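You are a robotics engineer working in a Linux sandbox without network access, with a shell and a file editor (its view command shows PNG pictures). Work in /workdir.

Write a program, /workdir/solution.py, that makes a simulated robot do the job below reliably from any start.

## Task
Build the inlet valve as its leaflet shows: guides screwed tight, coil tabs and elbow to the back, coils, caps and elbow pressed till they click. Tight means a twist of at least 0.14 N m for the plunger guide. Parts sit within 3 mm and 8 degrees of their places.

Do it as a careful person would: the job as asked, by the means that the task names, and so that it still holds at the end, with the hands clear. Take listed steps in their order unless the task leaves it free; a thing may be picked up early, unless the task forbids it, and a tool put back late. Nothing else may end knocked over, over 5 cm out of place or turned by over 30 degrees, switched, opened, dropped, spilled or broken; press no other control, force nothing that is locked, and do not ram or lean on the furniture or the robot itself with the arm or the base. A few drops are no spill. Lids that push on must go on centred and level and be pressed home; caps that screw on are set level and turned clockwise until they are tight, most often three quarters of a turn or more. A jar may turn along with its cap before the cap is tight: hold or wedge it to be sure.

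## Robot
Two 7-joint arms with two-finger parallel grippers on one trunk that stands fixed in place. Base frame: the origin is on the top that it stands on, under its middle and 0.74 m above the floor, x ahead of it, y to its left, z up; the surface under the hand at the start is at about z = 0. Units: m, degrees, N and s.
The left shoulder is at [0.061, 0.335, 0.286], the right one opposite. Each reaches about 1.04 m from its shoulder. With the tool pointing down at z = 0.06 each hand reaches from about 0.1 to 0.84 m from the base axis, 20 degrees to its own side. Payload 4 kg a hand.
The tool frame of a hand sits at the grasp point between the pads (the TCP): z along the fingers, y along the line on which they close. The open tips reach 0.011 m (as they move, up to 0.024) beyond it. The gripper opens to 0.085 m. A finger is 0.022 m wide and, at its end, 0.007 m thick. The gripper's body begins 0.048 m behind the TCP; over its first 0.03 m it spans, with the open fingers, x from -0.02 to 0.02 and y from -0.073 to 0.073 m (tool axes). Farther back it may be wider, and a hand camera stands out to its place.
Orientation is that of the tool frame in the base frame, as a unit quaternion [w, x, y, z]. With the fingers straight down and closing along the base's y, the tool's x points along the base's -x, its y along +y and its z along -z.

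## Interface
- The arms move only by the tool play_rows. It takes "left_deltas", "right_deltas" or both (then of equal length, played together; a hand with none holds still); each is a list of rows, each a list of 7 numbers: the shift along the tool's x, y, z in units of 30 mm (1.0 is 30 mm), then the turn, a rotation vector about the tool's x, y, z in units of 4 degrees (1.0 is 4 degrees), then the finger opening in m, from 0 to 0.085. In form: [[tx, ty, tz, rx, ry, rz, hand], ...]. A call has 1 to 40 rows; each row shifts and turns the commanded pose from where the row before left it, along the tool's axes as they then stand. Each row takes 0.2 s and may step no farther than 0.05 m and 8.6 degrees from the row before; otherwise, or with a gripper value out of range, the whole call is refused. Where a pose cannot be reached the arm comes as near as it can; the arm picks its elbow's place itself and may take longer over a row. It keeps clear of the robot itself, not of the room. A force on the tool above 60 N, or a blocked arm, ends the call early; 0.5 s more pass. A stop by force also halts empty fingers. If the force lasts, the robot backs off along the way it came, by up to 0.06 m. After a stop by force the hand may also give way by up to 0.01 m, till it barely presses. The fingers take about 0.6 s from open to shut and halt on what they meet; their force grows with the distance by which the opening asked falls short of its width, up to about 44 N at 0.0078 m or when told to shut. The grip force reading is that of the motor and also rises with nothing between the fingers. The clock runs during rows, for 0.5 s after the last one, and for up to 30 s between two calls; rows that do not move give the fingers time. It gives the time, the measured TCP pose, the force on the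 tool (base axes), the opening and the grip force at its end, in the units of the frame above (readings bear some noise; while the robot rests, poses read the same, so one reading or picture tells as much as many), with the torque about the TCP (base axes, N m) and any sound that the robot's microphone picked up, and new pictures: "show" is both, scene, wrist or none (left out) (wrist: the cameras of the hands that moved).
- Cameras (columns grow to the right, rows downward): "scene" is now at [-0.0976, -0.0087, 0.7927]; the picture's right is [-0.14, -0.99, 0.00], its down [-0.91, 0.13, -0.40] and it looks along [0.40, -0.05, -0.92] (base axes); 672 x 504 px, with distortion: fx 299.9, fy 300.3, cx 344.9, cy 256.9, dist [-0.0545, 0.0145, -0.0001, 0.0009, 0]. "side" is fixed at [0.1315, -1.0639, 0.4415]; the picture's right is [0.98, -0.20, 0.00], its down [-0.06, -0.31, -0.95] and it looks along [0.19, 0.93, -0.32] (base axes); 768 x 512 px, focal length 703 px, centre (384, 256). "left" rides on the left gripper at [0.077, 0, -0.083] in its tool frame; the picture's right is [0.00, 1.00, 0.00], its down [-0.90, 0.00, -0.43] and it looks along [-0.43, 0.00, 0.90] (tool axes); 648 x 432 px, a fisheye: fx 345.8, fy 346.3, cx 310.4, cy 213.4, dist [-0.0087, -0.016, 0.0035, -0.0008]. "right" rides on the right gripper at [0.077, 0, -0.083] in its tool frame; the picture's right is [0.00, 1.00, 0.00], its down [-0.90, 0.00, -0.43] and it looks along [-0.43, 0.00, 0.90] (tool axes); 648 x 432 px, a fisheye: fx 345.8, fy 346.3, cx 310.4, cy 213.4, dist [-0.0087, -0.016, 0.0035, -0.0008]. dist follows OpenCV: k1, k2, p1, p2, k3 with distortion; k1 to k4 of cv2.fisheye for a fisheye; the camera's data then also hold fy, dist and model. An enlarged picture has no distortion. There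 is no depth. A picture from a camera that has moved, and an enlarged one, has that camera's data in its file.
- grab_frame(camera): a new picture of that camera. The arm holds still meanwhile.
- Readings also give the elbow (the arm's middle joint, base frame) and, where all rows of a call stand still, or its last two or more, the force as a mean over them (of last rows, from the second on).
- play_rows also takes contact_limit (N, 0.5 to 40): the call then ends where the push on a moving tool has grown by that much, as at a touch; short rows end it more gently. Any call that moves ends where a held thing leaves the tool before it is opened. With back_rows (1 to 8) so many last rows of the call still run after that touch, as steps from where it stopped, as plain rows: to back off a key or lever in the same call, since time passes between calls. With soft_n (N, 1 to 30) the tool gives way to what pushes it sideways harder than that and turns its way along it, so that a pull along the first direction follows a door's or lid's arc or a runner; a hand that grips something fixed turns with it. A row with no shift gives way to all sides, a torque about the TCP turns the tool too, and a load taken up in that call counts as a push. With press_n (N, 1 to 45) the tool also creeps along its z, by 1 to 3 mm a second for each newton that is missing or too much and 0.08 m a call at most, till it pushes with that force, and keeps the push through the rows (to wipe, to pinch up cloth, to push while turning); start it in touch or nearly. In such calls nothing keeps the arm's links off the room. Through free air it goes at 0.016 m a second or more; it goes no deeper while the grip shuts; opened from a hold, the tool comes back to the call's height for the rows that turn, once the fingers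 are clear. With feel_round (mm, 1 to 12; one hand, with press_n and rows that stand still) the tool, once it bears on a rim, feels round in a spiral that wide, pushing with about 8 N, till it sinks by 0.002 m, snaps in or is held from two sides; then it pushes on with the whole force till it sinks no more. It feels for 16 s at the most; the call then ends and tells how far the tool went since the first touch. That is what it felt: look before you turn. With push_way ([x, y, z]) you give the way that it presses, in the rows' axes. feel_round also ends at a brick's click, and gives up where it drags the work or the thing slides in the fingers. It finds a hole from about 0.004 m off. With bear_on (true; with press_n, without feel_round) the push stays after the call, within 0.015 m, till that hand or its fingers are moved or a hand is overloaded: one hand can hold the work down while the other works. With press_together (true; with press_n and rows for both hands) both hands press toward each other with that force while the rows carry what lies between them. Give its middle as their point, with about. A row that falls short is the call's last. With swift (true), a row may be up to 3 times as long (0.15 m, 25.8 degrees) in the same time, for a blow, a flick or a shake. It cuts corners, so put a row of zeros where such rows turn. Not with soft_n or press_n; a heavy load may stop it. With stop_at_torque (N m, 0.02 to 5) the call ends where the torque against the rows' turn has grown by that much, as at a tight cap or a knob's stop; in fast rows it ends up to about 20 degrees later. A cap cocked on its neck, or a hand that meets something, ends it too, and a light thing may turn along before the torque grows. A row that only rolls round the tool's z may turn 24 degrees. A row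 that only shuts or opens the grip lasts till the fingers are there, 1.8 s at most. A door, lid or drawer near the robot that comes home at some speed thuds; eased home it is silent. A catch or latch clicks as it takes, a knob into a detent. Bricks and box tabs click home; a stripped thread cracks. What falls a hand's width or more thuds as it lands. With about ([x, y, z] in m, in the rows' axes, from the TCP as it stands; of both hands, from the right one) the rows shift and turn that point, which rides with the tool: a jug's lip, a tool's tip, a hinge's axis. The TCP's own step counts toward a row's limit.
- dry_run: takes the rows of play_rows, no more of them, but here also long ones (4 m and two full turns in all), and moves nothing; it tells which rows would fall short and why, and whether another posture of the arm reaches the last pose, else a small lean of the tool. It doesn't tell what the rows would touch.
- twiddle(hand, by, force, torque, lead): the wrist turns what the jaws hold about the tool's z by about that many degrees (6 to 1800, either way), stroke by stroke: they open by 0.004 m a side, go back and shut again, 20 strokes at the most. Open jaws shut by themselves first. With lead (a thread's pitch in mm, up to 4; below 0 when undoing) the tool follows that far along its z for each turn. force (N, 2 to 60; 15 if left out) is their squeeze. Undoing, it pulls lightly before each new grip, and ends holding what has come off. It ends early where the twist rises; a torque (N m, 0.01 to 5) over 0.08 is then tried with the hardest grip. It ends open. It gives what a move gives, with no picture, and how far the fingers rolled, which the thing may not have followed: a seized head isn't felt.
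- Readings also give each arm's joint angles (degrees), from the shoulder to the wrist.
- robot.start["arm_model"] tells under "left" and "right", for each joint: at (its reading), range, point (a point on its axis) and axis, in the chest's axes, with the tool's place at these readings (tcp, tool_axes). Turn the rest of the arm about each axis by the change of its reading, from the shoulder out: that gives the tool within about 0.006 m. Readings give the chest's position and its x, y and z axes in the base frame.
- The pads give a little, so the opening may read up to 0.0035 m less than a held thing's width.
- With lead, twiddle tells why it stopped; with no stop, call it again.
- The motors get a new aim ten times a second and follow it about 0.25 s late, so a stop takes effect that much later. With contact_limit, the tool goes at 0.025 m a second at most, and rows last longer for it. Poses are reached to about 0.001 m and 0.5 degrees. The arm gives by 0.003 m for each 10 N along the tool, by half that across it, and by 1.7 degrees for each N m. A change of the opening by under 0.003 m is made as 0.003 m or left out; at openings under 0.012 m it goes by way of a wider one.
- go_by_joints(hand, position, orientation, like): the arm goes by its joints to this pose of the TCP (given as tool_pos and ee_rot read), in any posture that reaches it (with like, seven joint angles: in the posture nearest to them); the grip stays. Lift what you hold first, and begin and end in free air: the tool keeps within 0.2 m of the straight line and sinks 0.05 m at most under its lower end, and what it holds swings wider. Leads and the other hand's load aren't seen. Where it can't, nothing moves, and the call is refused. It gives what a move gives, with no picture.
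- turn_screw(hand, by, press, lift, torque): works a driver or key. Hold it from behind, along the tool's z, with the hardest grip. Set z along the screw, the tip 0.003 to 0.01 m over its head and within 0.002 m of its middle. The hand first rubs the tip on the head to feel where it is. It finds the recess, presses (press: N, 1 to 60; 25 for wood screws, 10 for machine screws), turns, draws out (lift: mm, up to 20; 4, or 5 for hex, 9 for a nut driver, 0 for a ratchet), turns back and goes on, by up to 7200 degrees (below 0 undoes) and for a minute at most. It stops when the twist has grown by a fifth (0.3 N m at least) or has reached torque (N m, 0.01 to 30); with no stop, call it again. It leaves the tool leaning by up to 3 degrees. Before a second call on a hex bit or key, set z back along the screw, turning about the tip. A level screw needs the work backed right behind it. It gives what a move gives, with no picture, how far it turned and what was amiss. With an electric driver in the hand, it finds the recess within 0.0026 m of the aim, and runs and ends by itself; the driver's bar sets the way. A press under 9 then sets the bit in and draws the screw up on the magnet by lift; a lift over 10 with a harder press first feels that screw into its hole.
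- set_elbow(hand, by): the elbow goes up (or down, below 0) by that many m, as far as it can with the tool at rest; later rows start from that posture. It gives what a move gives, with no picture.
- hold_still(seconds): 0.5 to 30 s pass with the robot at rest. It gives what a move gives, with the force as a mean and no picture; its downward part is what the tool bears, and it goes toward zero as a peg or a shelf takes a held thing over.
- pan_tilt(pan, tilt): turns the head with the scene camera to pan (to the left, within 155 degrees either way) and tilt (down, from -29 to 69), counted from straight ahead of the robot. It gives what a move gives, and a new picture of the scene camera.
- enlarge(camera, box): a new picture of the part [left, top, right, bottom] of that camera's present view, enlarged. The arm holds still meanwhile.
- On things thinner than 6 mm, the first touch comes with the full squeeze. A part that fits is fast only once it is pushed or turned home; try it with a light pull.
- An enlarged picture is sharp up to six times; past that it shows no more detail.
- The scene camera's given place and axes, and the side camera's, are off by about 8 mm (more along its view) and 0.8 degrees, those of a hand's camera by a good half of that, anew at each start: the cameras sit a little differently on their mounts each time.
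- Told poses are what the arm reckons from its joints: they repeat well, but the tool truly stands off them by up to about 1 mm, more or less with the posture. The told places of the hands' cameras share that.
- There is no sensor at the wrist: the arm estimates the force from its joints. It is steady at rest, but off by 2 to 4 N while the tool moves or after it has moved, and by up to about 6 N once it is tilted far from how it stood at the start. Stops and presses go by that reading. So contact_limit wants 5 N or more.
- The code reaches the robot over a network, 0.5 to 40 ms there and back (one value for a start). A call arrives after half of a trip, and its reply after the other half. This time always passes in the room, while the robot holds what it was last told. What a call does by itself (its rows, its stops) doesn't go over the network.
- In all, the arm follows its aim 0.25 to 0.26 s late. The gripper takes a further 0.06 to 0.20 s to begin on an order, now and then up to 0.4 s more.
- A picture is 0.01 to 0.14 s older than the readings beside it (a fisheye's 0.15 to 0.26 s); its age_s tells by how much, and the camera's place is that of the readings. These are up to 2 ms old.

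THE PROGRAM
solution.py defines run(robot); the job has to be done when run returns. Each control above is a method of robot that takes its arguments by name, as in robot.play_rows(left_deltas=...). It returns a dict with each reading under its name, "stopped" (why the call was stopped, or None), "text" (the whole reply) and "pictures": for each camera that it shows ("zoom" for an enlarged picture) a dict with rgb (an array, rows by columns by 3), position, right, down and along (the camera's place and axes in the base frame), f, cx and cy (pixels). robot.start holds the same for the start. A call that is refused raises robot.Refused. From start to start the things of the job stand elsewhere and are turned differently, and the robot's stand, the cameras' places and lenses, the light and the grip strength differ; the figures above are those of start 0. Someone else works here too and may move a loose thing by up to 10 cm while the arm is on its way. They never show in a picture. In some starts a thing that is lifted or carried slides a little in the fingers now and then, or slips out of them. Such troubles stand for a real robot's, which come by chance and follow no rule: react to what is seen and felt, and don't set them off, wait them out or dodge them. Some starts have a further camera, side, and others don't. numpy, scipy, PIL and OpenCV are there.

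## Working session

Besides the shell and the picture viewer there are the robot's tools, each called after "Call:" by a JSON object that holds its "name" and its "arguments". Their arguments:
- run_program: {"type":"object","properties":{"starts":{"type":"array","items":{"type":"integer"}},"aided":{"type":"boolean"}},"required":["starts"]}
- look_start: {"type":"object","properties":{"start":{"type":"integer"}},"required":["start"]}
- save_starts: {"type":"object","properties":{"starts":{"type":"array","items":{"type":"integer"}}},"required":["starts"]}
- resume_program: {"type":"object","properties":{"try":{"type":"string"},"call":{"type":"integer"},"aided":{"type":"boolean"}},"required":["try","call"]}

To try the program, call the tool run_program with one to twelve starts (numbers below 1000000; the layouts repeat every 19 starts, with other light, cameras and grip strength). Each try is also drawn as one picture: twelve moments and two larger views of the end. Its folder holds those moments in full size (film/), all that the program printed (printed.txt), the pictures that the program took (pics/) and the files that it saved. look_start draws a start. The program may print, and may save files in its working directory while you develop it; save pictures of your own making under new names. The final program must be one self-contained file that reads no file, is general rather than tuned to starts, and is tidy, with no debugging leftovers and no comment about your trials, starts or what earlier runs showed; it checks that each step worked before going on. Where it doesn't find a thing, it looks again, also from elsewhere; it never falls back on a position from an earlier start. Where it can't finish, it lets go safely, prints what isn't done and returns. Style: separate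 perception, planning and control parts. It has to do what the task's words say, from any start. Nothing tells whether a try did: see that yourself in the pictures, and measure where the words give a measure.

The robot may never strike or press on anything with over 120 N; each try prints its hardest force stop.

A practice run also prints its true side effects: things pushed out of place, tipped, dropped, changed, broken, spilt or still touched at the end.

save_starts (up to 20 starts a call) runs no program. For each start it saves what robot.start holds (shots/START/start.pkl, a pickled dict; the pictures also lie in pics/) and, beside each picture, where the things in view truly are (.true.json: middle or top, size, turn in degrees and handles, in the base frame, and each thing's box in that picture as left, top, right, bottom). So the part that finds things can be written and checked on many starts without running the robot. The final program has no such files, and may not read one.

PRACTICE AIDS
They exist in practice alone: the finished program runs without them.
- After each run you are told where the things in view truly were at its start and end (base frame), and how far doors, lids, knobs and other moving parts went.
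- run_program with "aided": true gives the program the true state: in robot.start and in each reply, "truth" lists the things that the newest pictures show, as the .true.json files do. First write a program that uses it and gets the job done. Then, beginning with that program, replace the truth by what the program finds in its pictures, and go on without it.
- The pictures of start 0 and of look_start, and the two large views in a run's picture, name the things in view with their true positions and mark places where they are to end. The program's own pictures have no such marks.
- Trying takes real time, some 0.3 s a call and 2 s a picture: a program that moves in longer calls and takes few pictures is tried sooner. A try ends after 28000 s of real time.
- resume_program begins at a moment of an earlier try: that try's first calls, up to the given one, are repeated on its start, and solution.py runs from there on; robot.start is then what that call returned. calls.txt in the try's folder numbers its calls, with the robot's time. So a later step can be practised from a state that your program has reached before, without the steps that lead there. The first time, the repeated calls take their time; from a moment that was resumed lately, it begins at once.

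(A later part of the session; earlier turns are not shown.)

```bash
cd /workdir && cat src/b_world.py src/c_views.py src/d_finding.py
```

```text
# ======================================================================================
# World model: where things are thought to be
# ======================================================================================

class Setback(Exception):
    """Something did not go as planned, so things have to be looked at anew."""


@dataclasses.dataclass(eq=False)
class Thing:
    kind: Kind
    pose: np.ndarray
    support: float = 0.0        # the share of its edges that the pictures bore out
    score: float = 0.0          # all that spoke for it, as an area
    share: float = 0.0          # that as a share of all that could have

    @property
    def merit(self):
        return self.score * self.support * (1.2 if self.tilt < 1 else 1.0)

    @property
    def credible(self):
        return self.support > 0.25 and self.share > 0.15

    @property
    def borne_out(self):
        """For a thing that was fitted to several views at once. Chance marks seldom look like a standing one."""
        if self.tilt < 1:
            return self.support > 0.29 and self.support + self.share > 0.45 and self.share > self.kind.least_share / 2
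        return self.support > 0.35 and self.support + self.share > 0.58 and self.share > self.kind.least_share

    @property
    def sure(self):
        return self.support > 0.5 and self.share > 0.33

    def clashes(self, other):
        """Whether the two would take up the same room."""
        if np.linalg.norm(self.middle - other.middle) > self.radius + other.radius:
            return False
        small, large = sorted((self, other), key=lambda thing: thing.radius)
        points, normals, _ = small.kind.model.skin(2 * MM)
        layers = carry(inverse(large.pose) @ small.pose, np.stack([points, points - 1.2 * MM * unit(normals)]))
        return (np.mean(large.kind.model.distance(layers).min(0) < -0.5 * MM) > 0.08
                or np.linalg.norm(self.middle - other.middle) < small.radius / 2)

    @property
    def body(self):
        return self.kind.model, self.pose

    @property
    def middle(self):
        return carry(self.pose, self.kind.model.bounds[0])

    @property
    def radius(self):
        return self.kind.model.bounds[1]

    @property
    def tilt(self):
        return angle_between(self.pose[:3, 2], UP)


@dataclasses.dataclass(eq=False)
class Bench:
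    """What is known of the board, the valve and the loose things round it."""

    board: np.ndarray
    valve: Thing = None
    loose: list = dataclasses.field(default_factory=list)
    shunned: list = dataclasses.field(default_factory=list)     # spots where a part could not be put down

    @property
    def fixed(self):
        return [Thing(kind, self.board @ place) for kind, place in HOLDERS] + [self.valve] * (self.valve is not None)

    @property
    def things(self):
        return self.loose + self.fixed

    def without(self, *things):
        return dataclasses.replace(self, loose=[thing for thing in self.loose if thing not in things])

    def neighbours(self, thing):
        """The other loose things with the rough gap to each, the nearest first."""
        return sorted(((np.linalg.norm(other.middle - thing.middle) - other.radius - thing.radius, other)
                       for other in self.without(thing).loose), key=lambda pair: pair[0])

    def ground(self, points):
        """The height of the table, the board or the valve's plate under each point, edges aside."""
        height = np.zeros(points.shape[:-1])
        levels = [(self.board, BOARD_HALF, BOARD_TOP)]
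        if self.valve:
            levels.append((self.valve.pose, PLATE_HALF, PLATE_TOP))
        for pose, half, top in levels:
            over = np.all(np.abs(carry(inverse(pose), points)[..., :2]) <= half - 2.5 * MM, axis=-1)
            height[over] = pose[2, 3] + top
        return height

    def gap_under(self, kind, pose):
        points = carry(pose, np.vstack([kind.model.skin(2 * MM)[0], *kind.model.lattices]))
        return np.min(points[:, 2] - self.ground(points))

    @property
    def fixtures(self):
        return [(BOARD, self.board), (ROOM, self.board)]

    def obstacles(self, side):
        return [*self.fixtures, (ROBOT[side], np.eye(4)), *(thing.body for thing in self.things)]

    def blinds(self, target, size):
        """The things that are near enough to hide a target, other than the target itself."""
        return [thing.body for thing in self.things
                if size / 4 < np.linalg.norm(thing.middle - target) < size + thing.radius + 50 * MM]


# ======================================================================================
# Perception, part 1: pictures, and fitting models to the edges in them
# ======================================================================================

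def camera_frame(picture):
    axes = np.array([picture["right"], picture["down"], picture["along"]], float).T
    return frame(Rotation.from_matrix(axes).as_matrix(), picture["position"])


@dataclasses.dataclass(eq=False)
class Raster:
    rgb: np.ndarray

    @functools.lru_cache(maxsize=6)
    def slopes(self, blur):
        """Its colour gradients (x then y) with the shadows lifted, and their noise."""
        tones = cv2.GaussianBlur(np.log(self.rgb.astype(np.float32) + 25), (0, 0), blur)
        slopes = [cv2.Sobel(tones, -1, *order, scale=blur / 8) for order in ((1, 0), (0, 1))]
        return slopes, float(np.percentile(np.linalg.norm(slopes[0][::4, ::4], axis=-1), 30))


class View:
    """An undistorted picture with the pose of its camera (x right, y down, z along the view)."""

    def __init__(self, picture, tool=None, mounting=None):
        self.rgb = np.asarray(picture["rgb"])
        self.slopes = Raster(self.rgb).slopes
        self.size = np.array(self.rgb.shape[1::-1])
        self.focal = float(picture["f"])
        self.centre = np.array([picture["cx"], picture["cy"]]) - 0.5
        self.told = camera_frame(picture)
        self.tool = tool
        self.pose = self.told if mounting is None else self.mounted(mounting)
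        self.blinds = []        # (model, pose) of the things that may stand in the way
        self.grey = None        # the board's tone in this light
        self.distance = None    # to what it is aimed at

    @property
    def eye(self):
        return self.pose[:3, 3]

    def mounted(self, mounting):
        """The pose of the view if its hand camera sits by so much off its nominal place."""
        camera = self.tool @ CAMERA_ON_TOOL
        return camera @ mounting @ inverse(camera) @ self.told

    def behind(self, *blinds):
        """The same view, with more things that may stand in the way."""
        view = copy.copy(self)
        view.blinds = [*self.blinds, *blinds]
        return view

    def moved(self, move):
        view = copy.copy(self)
        view.pose, view.blinds = move @ self.pose, [(model, move @ pose) for model, pose in self.blinds]
        return view

    def pixels(self, in_camera):
        return self.focal * in_camera[..., :2] / np.maximum(in_camera[..., 2:], 1e-3) + self.centre

    def project(self, points):
        return self.pixels(carry(inverse(self.pose), np.asarray(points)))

    def rays(self, pixels):
        flat = (np.asarray(pixels, float) - self.centre) / self.focal
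        return unit(np.concatenate([flat, np.ones_like(flat[..., :1])], -1) @ self.pose[:3, :3].T)

    def at_height(self, pixels, height):
        rays = self.rays(pixels)
        return self.eye + rays * (height - self.eye[2]) / np.minimum(rays[..., 2:], -1e-3)

    def within(self, pixels, margin=0):
        return np.all((pixels >= margin) & (pixels <= self.size - 1 - margin), axis=-1)

    def unblocked(self, points):
        """Whether each point lies in the picture with no known thing before it."""
        clear = self.within(self.project(points), 3)
        for model, pose in self.blinds:
            local = inverse(pose)
            clear[clear] = ~model.hides(carry(local, points[clear]), carry(local, self.eye))
        return clear

    def edges_across(self, pixels, normals, reach):
        """Offsets (px) and strengths (0 to 1) of the edges that cross each search line."""
        step = max(1.0, reach / 8)
        (slope_x, slope_y), noise = self.slopes(2 ** (round(2 * np.log2(step)) / 2) * 1.1)
        count = int(np.ceil(reach / step)) + 1
        offsets = np.arange(-count, count + 1) * step
        spots = (pixels[:, None] + offsets[:, None] * normals[:, None]).astype(np.float32)
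        gx, gy = (cv2.remap(g, spots, None, cv2.INTER_LINEAR) for g in (slope_x, slope_y))
        nx, ny = normals[:, None, :1], normals[:, None, 1:]
        across, along = np.linalg.norm(gx * nx + gy * ny, axis=-1), np.linalg.norm(gy * nx - gx * ny, axis=-1)
        before, here, after = across[:, :-2], across[:, 1:-1], across[:, 2:]
        peak = (here > before) & (here >= after)
        fine = 0.5 * (before - after) / np.minimum(before - 2 * here + after, -1e-9)
        power = np.maximum(here - 1.5 * along[:, 1:-1], 0) ** 2 * peak
        return offsets[1:-1] + step * fine * peak, power / (power + (0.012 + 3 * noise) ** 2)


class Sighting:
    """The visible edge points of a model at some pose, and the picture's edges near them."""

    def __init__(self, view, model, in_camera, reach):
        points, directions = model.lines(inverse(in_camera)[:3, 3])
        seen = view.unblocked(carry(view.pose @ in_camera, points))
        self.view, self.points = view, points[seen]
        spots = carry(in_camera, self.points)
        self.pixels = view.pixels(spots)
        run = view.pixels(carry(in_camera, self.points + 1e-4 * directions[seen])) - self.pixels
        self.scale = view.focal / max(np.median(spots[:, 2]) if len(spots) else 1.0, 0.02)
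        self.normals = unit(run[:, ::-1] * (1, -1))
        self.lengths = np.minimum(np.linalg.norm(run, axis=1) / (1e-4 * self.scale), 1.0)
        self.offsets = self.strengths = np.zeros((0, 1))
        if len(spots):
            self.offsets, self.strengths = view.edges_across(self.pixels, self.normals, max(reach * self.scale, 3))

    def moved(self, in_camera):
        """How far (px) each edge point goes across its edge when the model takes another pose."""
        return np.sum((self.view.pixels(carry(in_camera, self.points)) - self.pixels) * self.normals, axis=1)

    def match(self, moved, spread):
        """For each edge point: the way (px) to the picture's edges, and how sure that is."""
        gaps = self.offsets - moved[:, None]
        weights = self.strengths * np.exp(-0.5 * (gaps / max(spread * self.scale, 0.8)) ** 2)
        total = weights.sum(1)
        return (weights * gaps).sum(1) / (total + 1e-9), self.lengths * np.minimum(total, 1.0)

    def support(self, moved):
        """The share of the edges that the picture bears out, with all directions counting alike."""
        angles = np.arctan2(self.normals[:, 1], self.normals[:, 0])
        bins = np.cos(angles - np.arange(8)[:, None] * np.pi / 8) ** 8
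        return np.mean(bins @ self.match(moved, 0.25 * MM)[1] / np.maximum(bins @ self.lengths, 3.0))


def fit_edges(subjects, poses_for, loose, reaches, start=None):
    """Finds the unknowns that lay models' edges on their pictures' edges.

    subjects is a list of (view, model); poses_for(unknowns) gives each model's pose in its
    camera; loose tells how far each unknown may be expected to stray from zero; reaches are
    the ever shorter distances over which edges are sought. Returns the unknowns and, for each
    subject, the share of its edges that the picture bears out.
    """
    loose = np.asarray(loose, float)
    unknowns = np.zeros(len(loose)) if start is None else np.array(start, float)
    for reach in reaches:
        poses = poses_for(unknowns)
        sightings = [Sighting(view, model, pose, reach) for (view, model), pose in zip(subjects, poses)]
        nudged = [poses_for(unknowns + 1e-5 * axis) for axis in np.eye(len(loose))]
        slopes = [np.stack([s.moved(other[i]) for other in nudged], 1) / 1e-5 for i, s in enumerate(sightings)]
        change = np.zeros(len(loose))
        for spread in reach * np.array([0.6, 0.6, 0.5, 0.4, 0.3, 0.3]):
            normal, pull = np.diag(loose ** -2.0), -(unknowns + change) / loose ** 2
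            for sighting, slope in zip(sightings, slopes):
                gaps, weights = sighting.match(slope @ change, spread)
                weights = weights / max(3 * spread * sighting.scale, 2.0) ** 2
                normal = normal + slope.T @ (slope * weights[:, None])
                pull = pull + slope.T @ (weights * gaps)
            change += 1.3 * np.linalg.solve(normal, pull)
        unknowns = unknowns + change
    return unknowns, np.array([sighting.support(slope @ change) for sighting, slope in zip(sightings, slopes)])


# ======================================================================================
# Perception, part 2: the board, the valve, and how the hand cameras sit on their mounts
# ======================================================================================

def find_board(views, cell):
    """The rough pose of the board, a grey rectangle within reach and with wood round it, or None."""
    xs, ys = np.arange(-0.1, 0.8, cell), np.arange(-0.8, 0.8, cell)
    floor = np.stack(np.broadcast_arrays(xs[:, None], ys, BOARD_TOP), -1)
    total, count = np.zeros((2, len(xs), len(ys)), np.float32)
    for view in views:
        tones = np.log(view.rgb.astype(np.float32) + 10)
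        pixels = view.project(floor).astype(np.float32)
        seen = view.within(pixels)
        total += seen * cv2.remap(cv2.GaussianBlur(tones[..., 0] - tones[..., 2], (0, 0), 1.5), pixels, None,
                                  cv2.INTER_LINEAR)
        count += seen
    warmth = total / np.maximum(count, 1)
    wood = np.where(count > 0, ramp(warmth, *np.percentile(warmth[count > 0], (35, 75))), 0.3).astype(np.float32)
    grey_half = BOARD_HALF[::-1] - (RAIL_WIDTH, 0)
    inner, outer = (2 * np.rint((grey_half + rim) / cell).astype(int) + 1 for rim in (0, 40 * MM))
    best, best_score = None, 0.3
    for yaw in range(-12, 13):
        grid = carry(turn("z", yaw), floor)
        turned = cv2.remap(wood, np.float32((grid[..., 1::-1] - (ys[0], xs[0])) / cell), None, cv2.INTER_LINEAR)
        inside, whole = (cv2.boxFilter(turned, -1, tuple(size), normalize=False) for size in (inner, outer))
        score = (whole - inside) / (outer.prod() - inner.prod()) - 2 * inside / inner.prod()
        score[np.any(np.abs(floor[..., :2] - (0.35, 0)) > (0.2, 0.35), axis=-1)] = 0
        where = np.unravel_index(score.argmax(), score.shape)
        if score[where] > best_score:
            best, best_score = shift(*grid[where][:2]) @ turn("z", yaw), score[where]
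    return best


def slid(pose, unknowns):
    """A pose moved along its own x and y and turned about its own z."""
    return pose @ small_move(np.array([unknowns[0], unknowns[1], 0, 0, 0, unknowns[2]]))


def refine_board(board, views):
    """The board fitted to the views. A rail's two edges look alike, so the fit is begun from either side too."""
    places = [np.eye(4), *(place for _, place in HOLDERS)]
    subjects = [(view, model) for view in views for model in (BOARD, *(kind.model for kind, _ in HOLDERS))]
    cameras = np.array([inverse(view.pose) for view in views])

    def poses_for(unknowns):
        return (cameras[:, None] @ slid(board, unknowns) @ places).reshape(-1, 4, 4)

    fits = [fit_edges(subjects, poses_for, (10 * MM, 10 * MM, 0.05), np.array([8, 5, 3, 1.5]) * MM, (0, y, 0))
            for y in (0, -RAIL_WIDTH, RAIL_WIDTH)]
    return slid(board, max(fits, key=lambda fit: fit[1].sum())[0])


# How far a fit may shift (x, y, z) and turn (about x, y, z) a thing.
SLIDING = (4 * MM, 4 * MM, 0.05 * MM, 1e-3, 1e-3, 0.3)
TUMBLING = (4 * MM, 4 * MM, 2 * MM, 0.2, 0.2, 0.2)
ASTRAY = (10 * MM, 10 * MM, 10 * MM, 0.03, 0.03, 0.1)
LEVEL = (4 * MM, 4 * MM, 1 * MM, 1e-3, 1e-3, 0.05)
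PINCHED = (2 * MM, 0.8 * MM, 0.2 * MM, 0.006, 0.03, 0.01)
SEATED = (0.3 * MM, 0.3 * MM, 2 * MM, 0.05, 0.05, 0.1)


def fit_thing(thing, views, reaches, loose, axes=None):
    """A thing fitted to the edges in the views; it shifts along and turns about these axes, else the base's."""
    pivot = frame(None if axes is None else axes[:3, :3], thing.middle)
    cameras, own = [inverse(view.pose) @ pivot for view in views], inverse(pivot) @ thing.pose
    unknowns, support = fit_edges([(view, thing.kind.model) for view in views],
                                  lambda u: cameras @ small_move(u) @ own, loose, np.array(reaches) * MM)
    return Thing(thing.kind, pivot @ small_move(unknowns) @ own, support.mean())


AHEAD = range(-24, 25, 6)


def find_valve(view, kind, near, reach, yaws=AHEAD):
    """The valve as one view shows it within reach of a place, though its camera is not calibrated; or None."""
    clues, (points, normals, paints) = Clues(view), kind.model.skin(7 * MM)
    chosen = (normals[:, 2] > 0) & np.isin(paints, list(PAINTS))
    layers = np.array([list(PAINTS).index(paint) for paint in paints[chosen]]) * clues.maps[0].size
    worth = normals[chosen, 2] * np.where(paints[chosen] == "white", 0.2, 1.0)
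    offsets = spaced(-reach, reach, 5 * MM)
    poses = shifts([(near[0] + x, near[1] + y, BOARD_TOP) for x in offsets for y in offsets])
    poses = np.vstack([poses @ turn("z", yaw) for yaw in yaws])
    shown = np.maximum(clues.maps, 0)
    scores = np.concatenate([shown.take(layers + clues.places(view.project(carry(some, points[chosen]))),
                                        mode="clip") @ worth for some in np.array_split(poses, 7 * len(yaws))])
    for _ in range(4):
        best = poses[scores.argmax()]
        found = fit_thing(Thing(kind, best), [view], (9, 6, 4, 4, 2.5, 1.5), ASTRAY)
        if found.support > 0.4 and found.tilt < 5:
            return found
        scores[np.linalg.norm(poses[:, :3, 3] - best[:3, 3], axis=1) < 8 * MM] = -np.inf
    return None


def on_board(valve):
    return dataclasses.replace(valve, pose=shift(*valve.pose[:2, 3], BOARD_TOP) @ turn("z", heading(valve.pose)))


def calibrate(views, valve):
    """How a hand camera sits on its mount, from several views of the valve; and the valve. None if they disagree."""
    seen = [find_valve(view, VALVE, valve.pose[:3, 3], 45 * MM, np.add(AHEAD, heading(valve.pose))) for view in views]
    if not all(seen):
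        return None
    marks = VALVE.model.floor.lattice(1.0)
    loose = np.array([10 * MM, 10 * MM, 0.05, 4 * MM, 4 * MM, 8 * MM, 0.01, 0.01, 0.01])

    def poses_for(u):
        return [inverse(view.mounted(small_move(u[3:]))) @ slid(valve.pose, u) for view in views]

    def errors(u):
        return np.concatenate([(view.pixels(carry(pose, marks)) - view.project(carry(found.pose, marks))).ravel() / 6
                               for view, pose, found in zip(views, poses_for(u), seen)] + [u / loose])

    start = least_squares(errors, np.zeros(len(loose)), x_scale=loose).x
    unknowns, support = fit_edges([(view, VALVE.model) for view in views], poses_for, loose,
                                  np.array([4, 2.5, 1.5, 1.5, 1, 1]) * MM, start)
    if support.mean() < 0.42 or support.min() < 0.18:
        return None
    return small_move(unknowns[3:]), Thing(VALVE, slid(valve.pose, unknowns), support.min())
```

```bash
cd /workdir && cat src/d_spotting.py src/d_studying.py
```

```text
# ======================================================================================
# Perception, part 3: spotting loose parts by their paints and outlines
# ======================================================================================

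# Each paint as ranges of brightness, red over green and green over blue, in logarithms against
# the board's grey; then what it costs to find something else where that paint should be.
PAINTS = {
    "red": ((-9, 9), (0.48, 9), (-0.3, 0.35), 1.0),
    "blue": ((-9, 9), (-9, -0.04), (-9, -0.22), 1.0),
    "green": ((-9, 9), (-9, -0.2), (0.1, 9), 1.0),
    "yellow": ((-9, 9), (0.05, 0.6), (0.62, 9), 1.0),
    "black": ((-9, -0.55), (-0.14, 0.14), (-0.14, 0.2), 0.7),
    "white": ((0.1, 9), (-0.03, 0.1), (0.035, 0.2), 0.3),
    "steel": ((-1.4, 9), (-0.1, 0.1), (-0.1, 0.13), 0.25),
}
EDGE_WAYS = 8           # edges are sorted into so many directions
EDGE_WORTH = 3 * MM     # an edge counts as much as a strip of paint this wide


@functools.lru_cache(maxsize=1200)
def aspect(model, direction):
    """What shows of a model from afar: points on its paints and edges, as (point, way, paint, worth)."""
    middle, radius = model.bounds
    eye = middle + 0.3 * unit(direction)
    points, normals, paints = model.skin(round(radius / 8, 3))
    areas = np.sum(normals * unit(eye - points), axis=1)
    seen = (areas > 0) & np.isin(paints, list(PAINTS))
    seen[seen] = ~model.hides(points[seen], eye)
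    every = max(1, round(radius / 9 / model.step))
    edges, ways = (column[::every] for column in model.lines(eye))
    lengths = every * model.step * np.linalg.norm(np.cross(ways, unit(direction)), axis=1)
    return (np.vstack([points[seen], edges]), np.vstack([0 * points[seen], ways]),
            np.array([list(PAINTS).index(paint) for paint in paints[seen]] + [-1] * len(edges)),
            np.concatenate([areas[seen], EDGE_WORTH * lengths]).astype(np.float32))


class Clues:
    """Coarse maps of how much each spot of a view speaks for each paint and each direction of edge."""

    CELL, BORDER = 0.9 * MM, 110

    def __init__(self, view):
        self.view, self.from_base = view, inverse(view.pose)
        size = np.rint(view.size / max(self.CELL * view.focal / view.distance, 1.0)).astype(int)
        self.shrink = view.size / size
        tones = np.log(cv2.resize(view.rgb.astype(np.float32), size, interpolation=cv2.INTER_AREA) + 8) - view.grey
        features = tones.mean(-1), tones[..., 0] - tones[..., 1], tones[..., 1] - tones[..., 2]
        maps = []
        for paint, (*ranges, cost) in PAINTS.items():
            match = np.prod([ramp(feature, low - soft, low + soft) * ramp(feature, high + soft, high - soft)
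                             for feature, (low, high), soft in zip(features, ranges, (0.2, 0.04, 0.04))], axis=0)
            telling = match * ramp(cv2.blur(match, (91, 91)), 0.7, 0.15)
            if paint == "steel":        # it mirrors what is round it, but never quite
                levels = np.clip(features[0] * 50 + 128, 0, 255).astype(np.uint8)
                odd = ramp(np.abs(levels.astype(np.float32) - cv2.medianBlur(levels, 31)), 4, 20)
                telling = np.maximum(0.5 * odd, match * cv2.medianBlur(np.uint8(match < 0.5), 31))
            maps.append(telling - cost * (1 - match))
        maps += self.edge_maps(size)
        self.maps = np.pad(np.array(maps, np.float32), ((0, 0), (self.BORDER,) * 2, (self.BORDER,) * 2))

    def edge_maps(self, size):
        (slope_x, slope_y), noise = self.view.slopes(max(1.1, round(0.35 * self.shrink[0], 1)))
        xx, yy, xy = (np.sum(a * b, axis=-1) for a, b in ((slope_x, slope_x), (slope_y, slope_y), (slope_x, slope_y)))
        power, way = np.hypot(xx - yy, 2 * xy), np.arctan2(2 * xy, xx - yy)
        strength = power / (power + (0.02 + 3 * noise) ** 2)
        spread = np.ones((int(2 * self.shrink[0]) | 1,) * 2, np.uint8)
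        maps = []
        for angle in np.arange(EDGE_WAYS) * 2 * np.pi / EDGE_WAYS:
            along = cv2.dilate(strength * np.maximum(np.cos(way - np.float32(angle)), 0) ** 2, spread)
            along = cv2.resize(along, size, interpolation=cv2.INTER_AREA)
            maps.append(along - cv2.blur(along, (25, 25)) - 0.15)
        return maps

    def cells(self, pixels):
        return np.floor(np.clip((pixels + 0.5) / self.shrink, -1e4, 1e4)).astype(np.int32) + self.BORDER

    def places(self, pixels):
        """Indices into the flattened first map."""
        return self.cells(pixels) @ (1, self.maps.shape[2])

    def erase(self, model, pose):
        """Forgets what a known thing accounts for; of its floor, only the edges."""
        mask, in_camera = np.zeros(self.maps.shape[1:], np.uint8), self.from_base @ pose
        for points in model.lattices:
            points = carry(in_camera, points)
            if np.any(points[:, 2] > 0.02):
                cv2.fillConvexPoly(mask, cv2.convexHull(self.cells(self.view.pixels(points[points[:, 2] > 0.02]))), 1)
        if model.floor:
            eye = inverse(in_camera)[:3, 3]
            points = model.floor.lines(eye, 2 * MM)[0]
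            cells = self.cells(self.view.pixels(carry(in_camera, points[~model.hides(points, eye)])))
            cells = cells[np.all((cells >= 0) & (cells < mask.shape[::-1]), axis=1)]
            mask[cells[:, 1], cells[:, 0]] = 1
        self.maps[:, cv2.dilate(mask, np.ones((5, 5), np.uint8)) > 0] = 0

    def stencil(self, kind, pose):
        """The places in the maps that speak for a thing at a pose, and what each is worth."""
        direction = unit((self.view.eye - pose[:3, 3]) @ pose[:3, :3] - kind.model.bounds[0])
        if kind.round:
            pose = pose @ turns("z", np.degrees(np.arctan2(direction[1], direction[0])))
            direction = 3 * np.array([np.hypot(direction[0], direction[1]), 0, direction[2]])
        points, ways, paints, worth = aspect(kind.model, tuple(np.rint(4 * direction)))
        in_camera = self.from_base @ pose
        pixels = self.view.pixels(carry(in_camera, points))
        run = self.view.pixels(carry(in_camera, points + 1e-4 * ways)) - pixels
        way = np.rint(np.arctan2(-run[:, 0], run[:, 1]) / np.pi * EDGE_WAYS).astype(int) % EDGE_WAYS
        layers = np.where(paints < 0, len(PAINTS) + way, paints)
        return layers * self.maps[0].size + self.places(pixels), worth

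    def weigh(self, thing):
        """All that speaks for a thing (as an area), and that as a share of all that could."""
        places, worth = self.stencil(thing.kind, thing.pose)
        values = self.maps.take(places, mode="clip")
        return values @ worth, values @ worth / max(worth[values != 0].sum(), 0.6 * worth.sum())

    def leads(self, kind):
        """Clusters of pixels at which a thing of this kind may have its middle."""
        radius = kind.model.bounds[1] / self.CELL
        every, span = int(np.clip(radius / 11, 1, 3)), int(1.2 * radius) | 1
        paint = np.maximum(self.maps[list(PAINTS).index(kind.colour)], 0)
        density = cv2.blur(paint, (span, span))[::every, ::every]
        dense = density > 0.07
        cells, density = every * np.argwhere(dense)[:, ::-1], density[dense]
        while len(cells):
            near = np.abs(cells - cells[density.argmax()]).max(1) <= radius
            yield (cells[near] - self.BORDER + 0.5) * self.shrink - 0.5
            cells, density = cells[~near], density[~near]

    def guesses(self, kind, standing):
        """For each cluster of leads and each way of lying: the best (score, kind, rotation, pixel)."""
        centring, height = shifts(-kind.model.bounds[0]), BOARD_TOP + kind.model.bounds[1] / 2
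        for cluster in self.leads(kind):
            centre = cluster.mean(0)
            origin, offsets = shifts(self.view.at_height(centre, height)), self.places(cluster) - self.places(centre)
            for tilt, spin in (rest for rest in kind.rests if (rest[0] == 0) == standing):
                yaws = [0] if kind.round and tilt % 180 == 0 else range(0, 180 if kind.reversible else 360, 15)
                tries = []
                for rotation in turns("z", yaws) @ turns("y", tilt) @ turns("z", spin):
                    places, worth = self.stencil(kind, origin @ rotation @ centring)
                    scores = self.maps.take(offsets[:, None] + places, mode="clip") @ worth
                    if scores.max() > 0.12 * worth.sum():
                        tries.append((scores.max(), kind, rotation, cluster[scores.argmax()]))
                yield from sorted(tries, key=lambda guess: -guess[0])[:1]


def board_grey(view, bench):
    """The board's tone in a view, or None if too little of it shows."""
    pixels = np.stack(np.meshgrid(*(np.arange(8, n, 16) for n in view.size)), -1).reshape(-1, 2)
    pixels = pixels[bench.ground(view.at_height(pixels, BOARD_TOP)) == BOARD_TOP]
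    tones = np.log(view.rgb[pixels[:, 1], pixels[:, 0]].astype(np.float32) + 8)
    tones = tones[np.ptp(tones, axis=1) < 0.25] if len(tones) else tones
    return np.median(tones, axis=0) if len(tones) > 200 else None


def rested(bench, kind, pose, eye):
    """The pose, slid along the line of sight until the thing touches the ground."""
    ray = carry(pose, kind.model.bounds[0]) - eye
    for _ in range(3):
        pose = shifts(-bench.gap_under(kind, pose) * ray / ray[2]) @ pose
    return pose


def mottle(thing, view):
    """How much a view shows edges across the flank of a smooth thing, where it has none."""
    if not thing.kind.smooth:
        return 0.0
    model, eye = thing.kind.model, carry(inverse(thing.pose), view.eye)
    points, normals, _ = model.skin(1.5 * MM)
    facing = (np.sum(unit(normals) * unit(eye - points), axis=1) > 0.4) & (np.abs(unit(normals)[:, 2]) < 0.3)
    points = carry(thing.pose, points[facing])
    pixels, edges = view.project(points), view.project(carry(thing.pose, model.lines(eye)[0]))
    room = np.linalg.norm(pixels[:, None] - edges, axis=-1).min(1) * np.linalg.norm(eye) / view.focal
    bare = (room > 1.3 * MM) & view.unblocked(points)
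    if bare.sum() < 5:
        return 0.0
    along = unit(view.project(points + 1e-4 * thing.pose[:3, 2]) - pixels)
    return view.edges_across(pixels[bare], along[bare], 3)[1].max(1).mean()


def examine(clues, bench, kind, rotation, pixel):
    """Fits one guess to the view."""
    view, (middle, radius) = clues.view, kind.model.bounds
    standing = abs(rotation[2, 2]) > 0.99
    pose = rested(bench, kind, shifts(view.at_height(pixel, 0.02)) @ rotation @ shifts(-middle), view.eye)
    reach = max(radius / MM / (15 if standing else 6), 2.5)
    thing = fit_thing(Thing(kind, pose), [view], (reach, 2, 1), SLIDING if standing else TUMBLING)
    thing.pose = rested(bench, kind, thing.pose, view.eye)
    thing.score, thing.share = clues.weigh(thing)
    thing.support -= mottle(thing, view)
    return thing


def spot(clues, bench, kinds):
    """The things of these kinds that the clues show."""
    clues, found = copy.copy(clues), []
    clues.maps = clues.maps.copy()
    for colour in dict.fromkeys(kind.colour for kind in kinds):
        fresh = []
        for standing in (True, False):
            guesses = [guess for kind in kinds if kind.colour == colour for guess in clues.guesses(kind, standing)]
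            for best in itertools.islice(winners(clues, bench, guesses), 6):
                clashes = [thing for thing in fresh if thing.clashes(best)]
                if best.credible and best.merit > sum(thing.merit for thing in clashes):
                    fresh = [thing for thing in fresh if thing not in clashes] + [best]
            for thing in [thing for thing in fresh if thing.sure]:
                clues.erase(thing.kind.model, thing.pose)
        for thing in fresh:
            clues.erase(thing.kind.model, thing.pose)
        found += fresh
    return found


def winners(clues, bench, guesses):
    """Of each group of guesses that vie for one place, the one that fits best."""
    guesses = sorted(guesses, key=lambda guess: -guess[0])
    while guesses:
        reach = guesses[0][1].model.bounds[1] / clues.CELL * clues.shrink[0]
        near = [np.linalg.norm(guess[3] - guesses[0][3]) < reach for guess in guesses]
        rivals = [examine(clues, bench, *guess[1:]) for guess in list(itertools.compress(guesses, near))[:3]]
        guesses = [guess for guess, used in zip(guesses, near) if not used]
        yield max(rivals, key=lambda thing: thing.merit)


# ======================================================================================
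# Perception, part 4: close looks at parts on the bench, in the fingers and in the valve
# ======================================================================================

def clues_in(view, bench):
    """The clues in a view that the robot, the room, the board and the valve do not account for."""
    clues = Clues(view)
    for body in (*view.blinds, *bench.fixtures, (FEET, np.eye(4)), *(thing.body for thing in bench.fixed)):
        clues.erase(*body)
    return clues


def share_shown(view, thing):
    return view.unblocked(carry(thing.pose, thing.kind.model.skin(round(thing.radius / 4, 3))[0])).mean()


def best_of(things):
    """The things that are left when the weaker of any two in one place is dropped."""
    kept = []
    for thing in sorted(things, key=lambda thing: -thing.merit):
        if not any(thing.clashes(other) for other in kept):
            kept.append(thing)
    return kept


def glimpse(view, bench):
    """The loose things that one view seems to show whole."""
    return [thing for thing in spot(clues_in(view, bench), bench, LOOSE_KINDS)
            if share_shown(view, thing) > 0.85 and not any(map(thing.clashes, bench.fixed))]


def likely_headings(thing, all_clues):
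    """A thing, turned about its axis in the ways that the clues speak for most."""
    if thing.kind.round:
        return [thing]
    things = [dataclasses.replace(thing, pose=thing.pose @ turned) for turned in turns("z", range(0, 360, 5))]
    scores = np.array([sum(clues.weigh(other)[0] for clues in all_clues) for other in things])
    return [things[index] for index in np.argsort(-scores)[:4]]


def study(views, bench, expected):
    """The loose things, expected or not, that two or more views of one place show together."""
    all_clues = [clues_in(view, bench) for view in views]
    guesses = [thing for clues in all_clues for thing in spot(clues, bench, LOOSE_KINDS)
               if all(share_shown(view, thing) > 0.7 for view in views)]
    landmarks, found = [thing for thing in best_of(guesses) if thing.sure] + bench.fixed, []
    for guess in expected + guesses:
        blinds = [other.body for other in landmarks if not other.clashes(guess)]
        standing, partial = abs(guess.pose[2, 2]) > 0.9999, [view.behind(*blinds) for view in views]
        thing = max((fit_thing(start, partial, (3, 2, 1), SLIDING if standing else TUMBLING)
                     for start in likely_headings(guess, all_clues)[:2]), key=lambda thing: thing.support)
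        thing.score, thing.share = np.mean([clues.weigh(thing) for clues in all_clues], axis=0)
        thing.support -= np.mean([mottle(thing, view) for view in partial])
        gap = bench.gap_under(thing.kind, thing.pose)
        if gap < 6 * MM:
            thing.pose = rested(bench, thing.kind, thing.pose, np.mean([view.eye for view in views], axis=0))
        if thing.support > 0.25 and gap > -3.5 * MM and not any(map(thing.clashes, bench.fixed)):
            found.append(thing)
    return found


def follow_valve(valve, view):
    """The valve where a view shows it, if that is near where it was; else None.

    A grazing view hardly tells depth, so a small move along its line of sight is not believed.
    """
    sight = unit(valve.middle - view.eye)
    for reaches, enough, doubt in (((2.5, 1.5, 1), 0.33, ramp(angle_between(sight, -UP), 50, 70)),
                                   ((9, 6, 4, 2.5, 1.5, 1), 0.42, 0.0)):
        found = fit_thing(valve, [view], reaches, LEVEL)
        if found.support > enough and abs(found.pose[2, 3] - BOARD_TOP) < 3 * MM:
            place = found.pose[:3, 3] - doubt * sight * (sight @ (found.middle - valve.middle))
            return dataclasses.replace(found, pose=shifts(place) @ turn("z", heading(found.pose)))
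    return None


def follow_load(load, view):
    """The thing in the fingers as a view shows it, slid or not, in the tool frame; or None.

    One view hardly tells depth, so a slide is taken to go the way that the weight pulls.
    """
    downhill = unit(-view.tool[2, :3] * (1, 0, 1))
    sight = view.tool @ turn_onto(UP, load.middle - CAMERA_ON_TOOL[:3, 3])

    def fitted(slid):
        start = Thing(load.kind, view.tool @ shifts(slid * MM * downhill) @ load.pose)
        found = fit_thing(start, [view], (2.5, 1.5, 1), PINCHED, sight)
        strayed = np.linalg.norm(found.middle - start.middle) / MM
        found.pose = inverse(view.tool) @ found.pose
        found.score = found.support - 0.05 * bool(slid) - abs(slid) / 200 - strayed / 16
        return found

    best = fitted(0)
    for enough, slides in ((0.48, range(2, 13, 2)), (0.33, (-6, -4, -2, *range(14, 25, 2)))):
        if best.score < enough:
            best = max(best, *map(fitted, slides), key=lambda thing: thing.score)
    return best if best.support > 0.25 else None


@dataclasses.dataclass
class Misfit:
    """How a part is off its home."""

    across: float
    height: float
    tilt: float
    turned: float

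    @classmethod
    def of(cls, step, valve, pose):
        error = inverse(valve.pose @ step.home) @ pose
        if step.kind.reversible and error[2, 2] < 0:
            error = error @ step.kind.flip
        return cls(np.hypot(error[0, 3], error[1, 3]), error[2, 3], angle_between(error[:3, 2], UP),
                   0.0 if step.kind.round else heading(error))

    @classmethod
    def glimpsed(cls, step, valve, pose, eye):
        """The same from one view, in which the part may be a little farther off than it seems."""
        sight = unit(carry(pose, step.kind.model.bounds[0]) - eye)
        misfits = {depth: cls.of(step, valve, shifts(depth * sight) @ pose) for depth in np.arange(7) * MM}
        return misfits[min(misfits, key=lambda depth: misfits[depth].across + 0.45 * depth)]

    def engaged(self, step):
        """Whether the part is in as far as a light push brings it, or so far that it slides on by itself."""
        highest = max(step.proud + 1.5 * MM, step.entry - 13 * MM)
        return self.across < 4 * MM and self.height < highest and self.tilt < 7

    @property
    def at_home(self):
        return self.across < 2 * MM and abs(self.height) < 2 * MM and self.tilt < 6 and abs(self.turned) < 5


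def presence(part, rest, view):
    """How much a view speaks for a part: its edges should show, and those of the rest behind it should not."""
    part = fit_thing(part, [view.behind(rest)], (1.5, 1), SEATED)
    behind, own = Sighting(view, rest[0], inverse(view.pose) @ rest[1], 1 * MM), inverse(part.pose)
    hidden = part.kind.model.hides(carry(own @ rest[1], behind.points), carry(own, view.eye))
    shown = behind.match(np.zeros(len(hidden)), 0.25 * MM)[1]
    return part.support - shown[hidden].sum() / max(behind.lengths[hidden].sum(), 3.0)


def seated_part(step, valve, others, views):
    """The part of a step as the views show it in the valve, among the parts of the other steps; or None."""
    rest, seat = (valve_with(others).model, valve.pose), valve.pose @ step.home
    partial, all_clues = [view.behind(rest) for view in views], [] if step.kind.round else list(map(Clues, views))

    def best(starts):
        part = max((fit_thing(start, partial, (2.5, 1.5, 1), SEATED) for start in starts), key=lambda fit: fit.support)
        part.share = np.mean([presence(part, rest, view) for view in views])
        return part

    part = best(start for height in np.arange(0, step.proud + 3 * MM, 3.5 * MM)
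                for start in likely_headings(Thing(step.kind, raised(seat, height)), all_clues))
    if part.share < 0.3 and not step.fastening:
        askew = best(Thing(step.kind, raised(seat, tilt / 6 * MM) @ turn("z", way) @ turn("y", tilt))
                     for way in range(0, 360, 45) for tilt in (12, 22))
        if askew.share > max(part.share + 0.1, 0.25):
            return askew
    return part if part.share > 0.15 else None


def seems_gone(step, valve, others, views):
    """Whether views that should show the part of a step in the valve fail to."""
    part, rest = Thing(step.kind, valve.pose @ step.home), (valve_with(others).model, valve.pose)
    return any(presence(part, rest, view) < 0.1 for view in views if share_shown(view.behind(rest), part) > 0.25)
```

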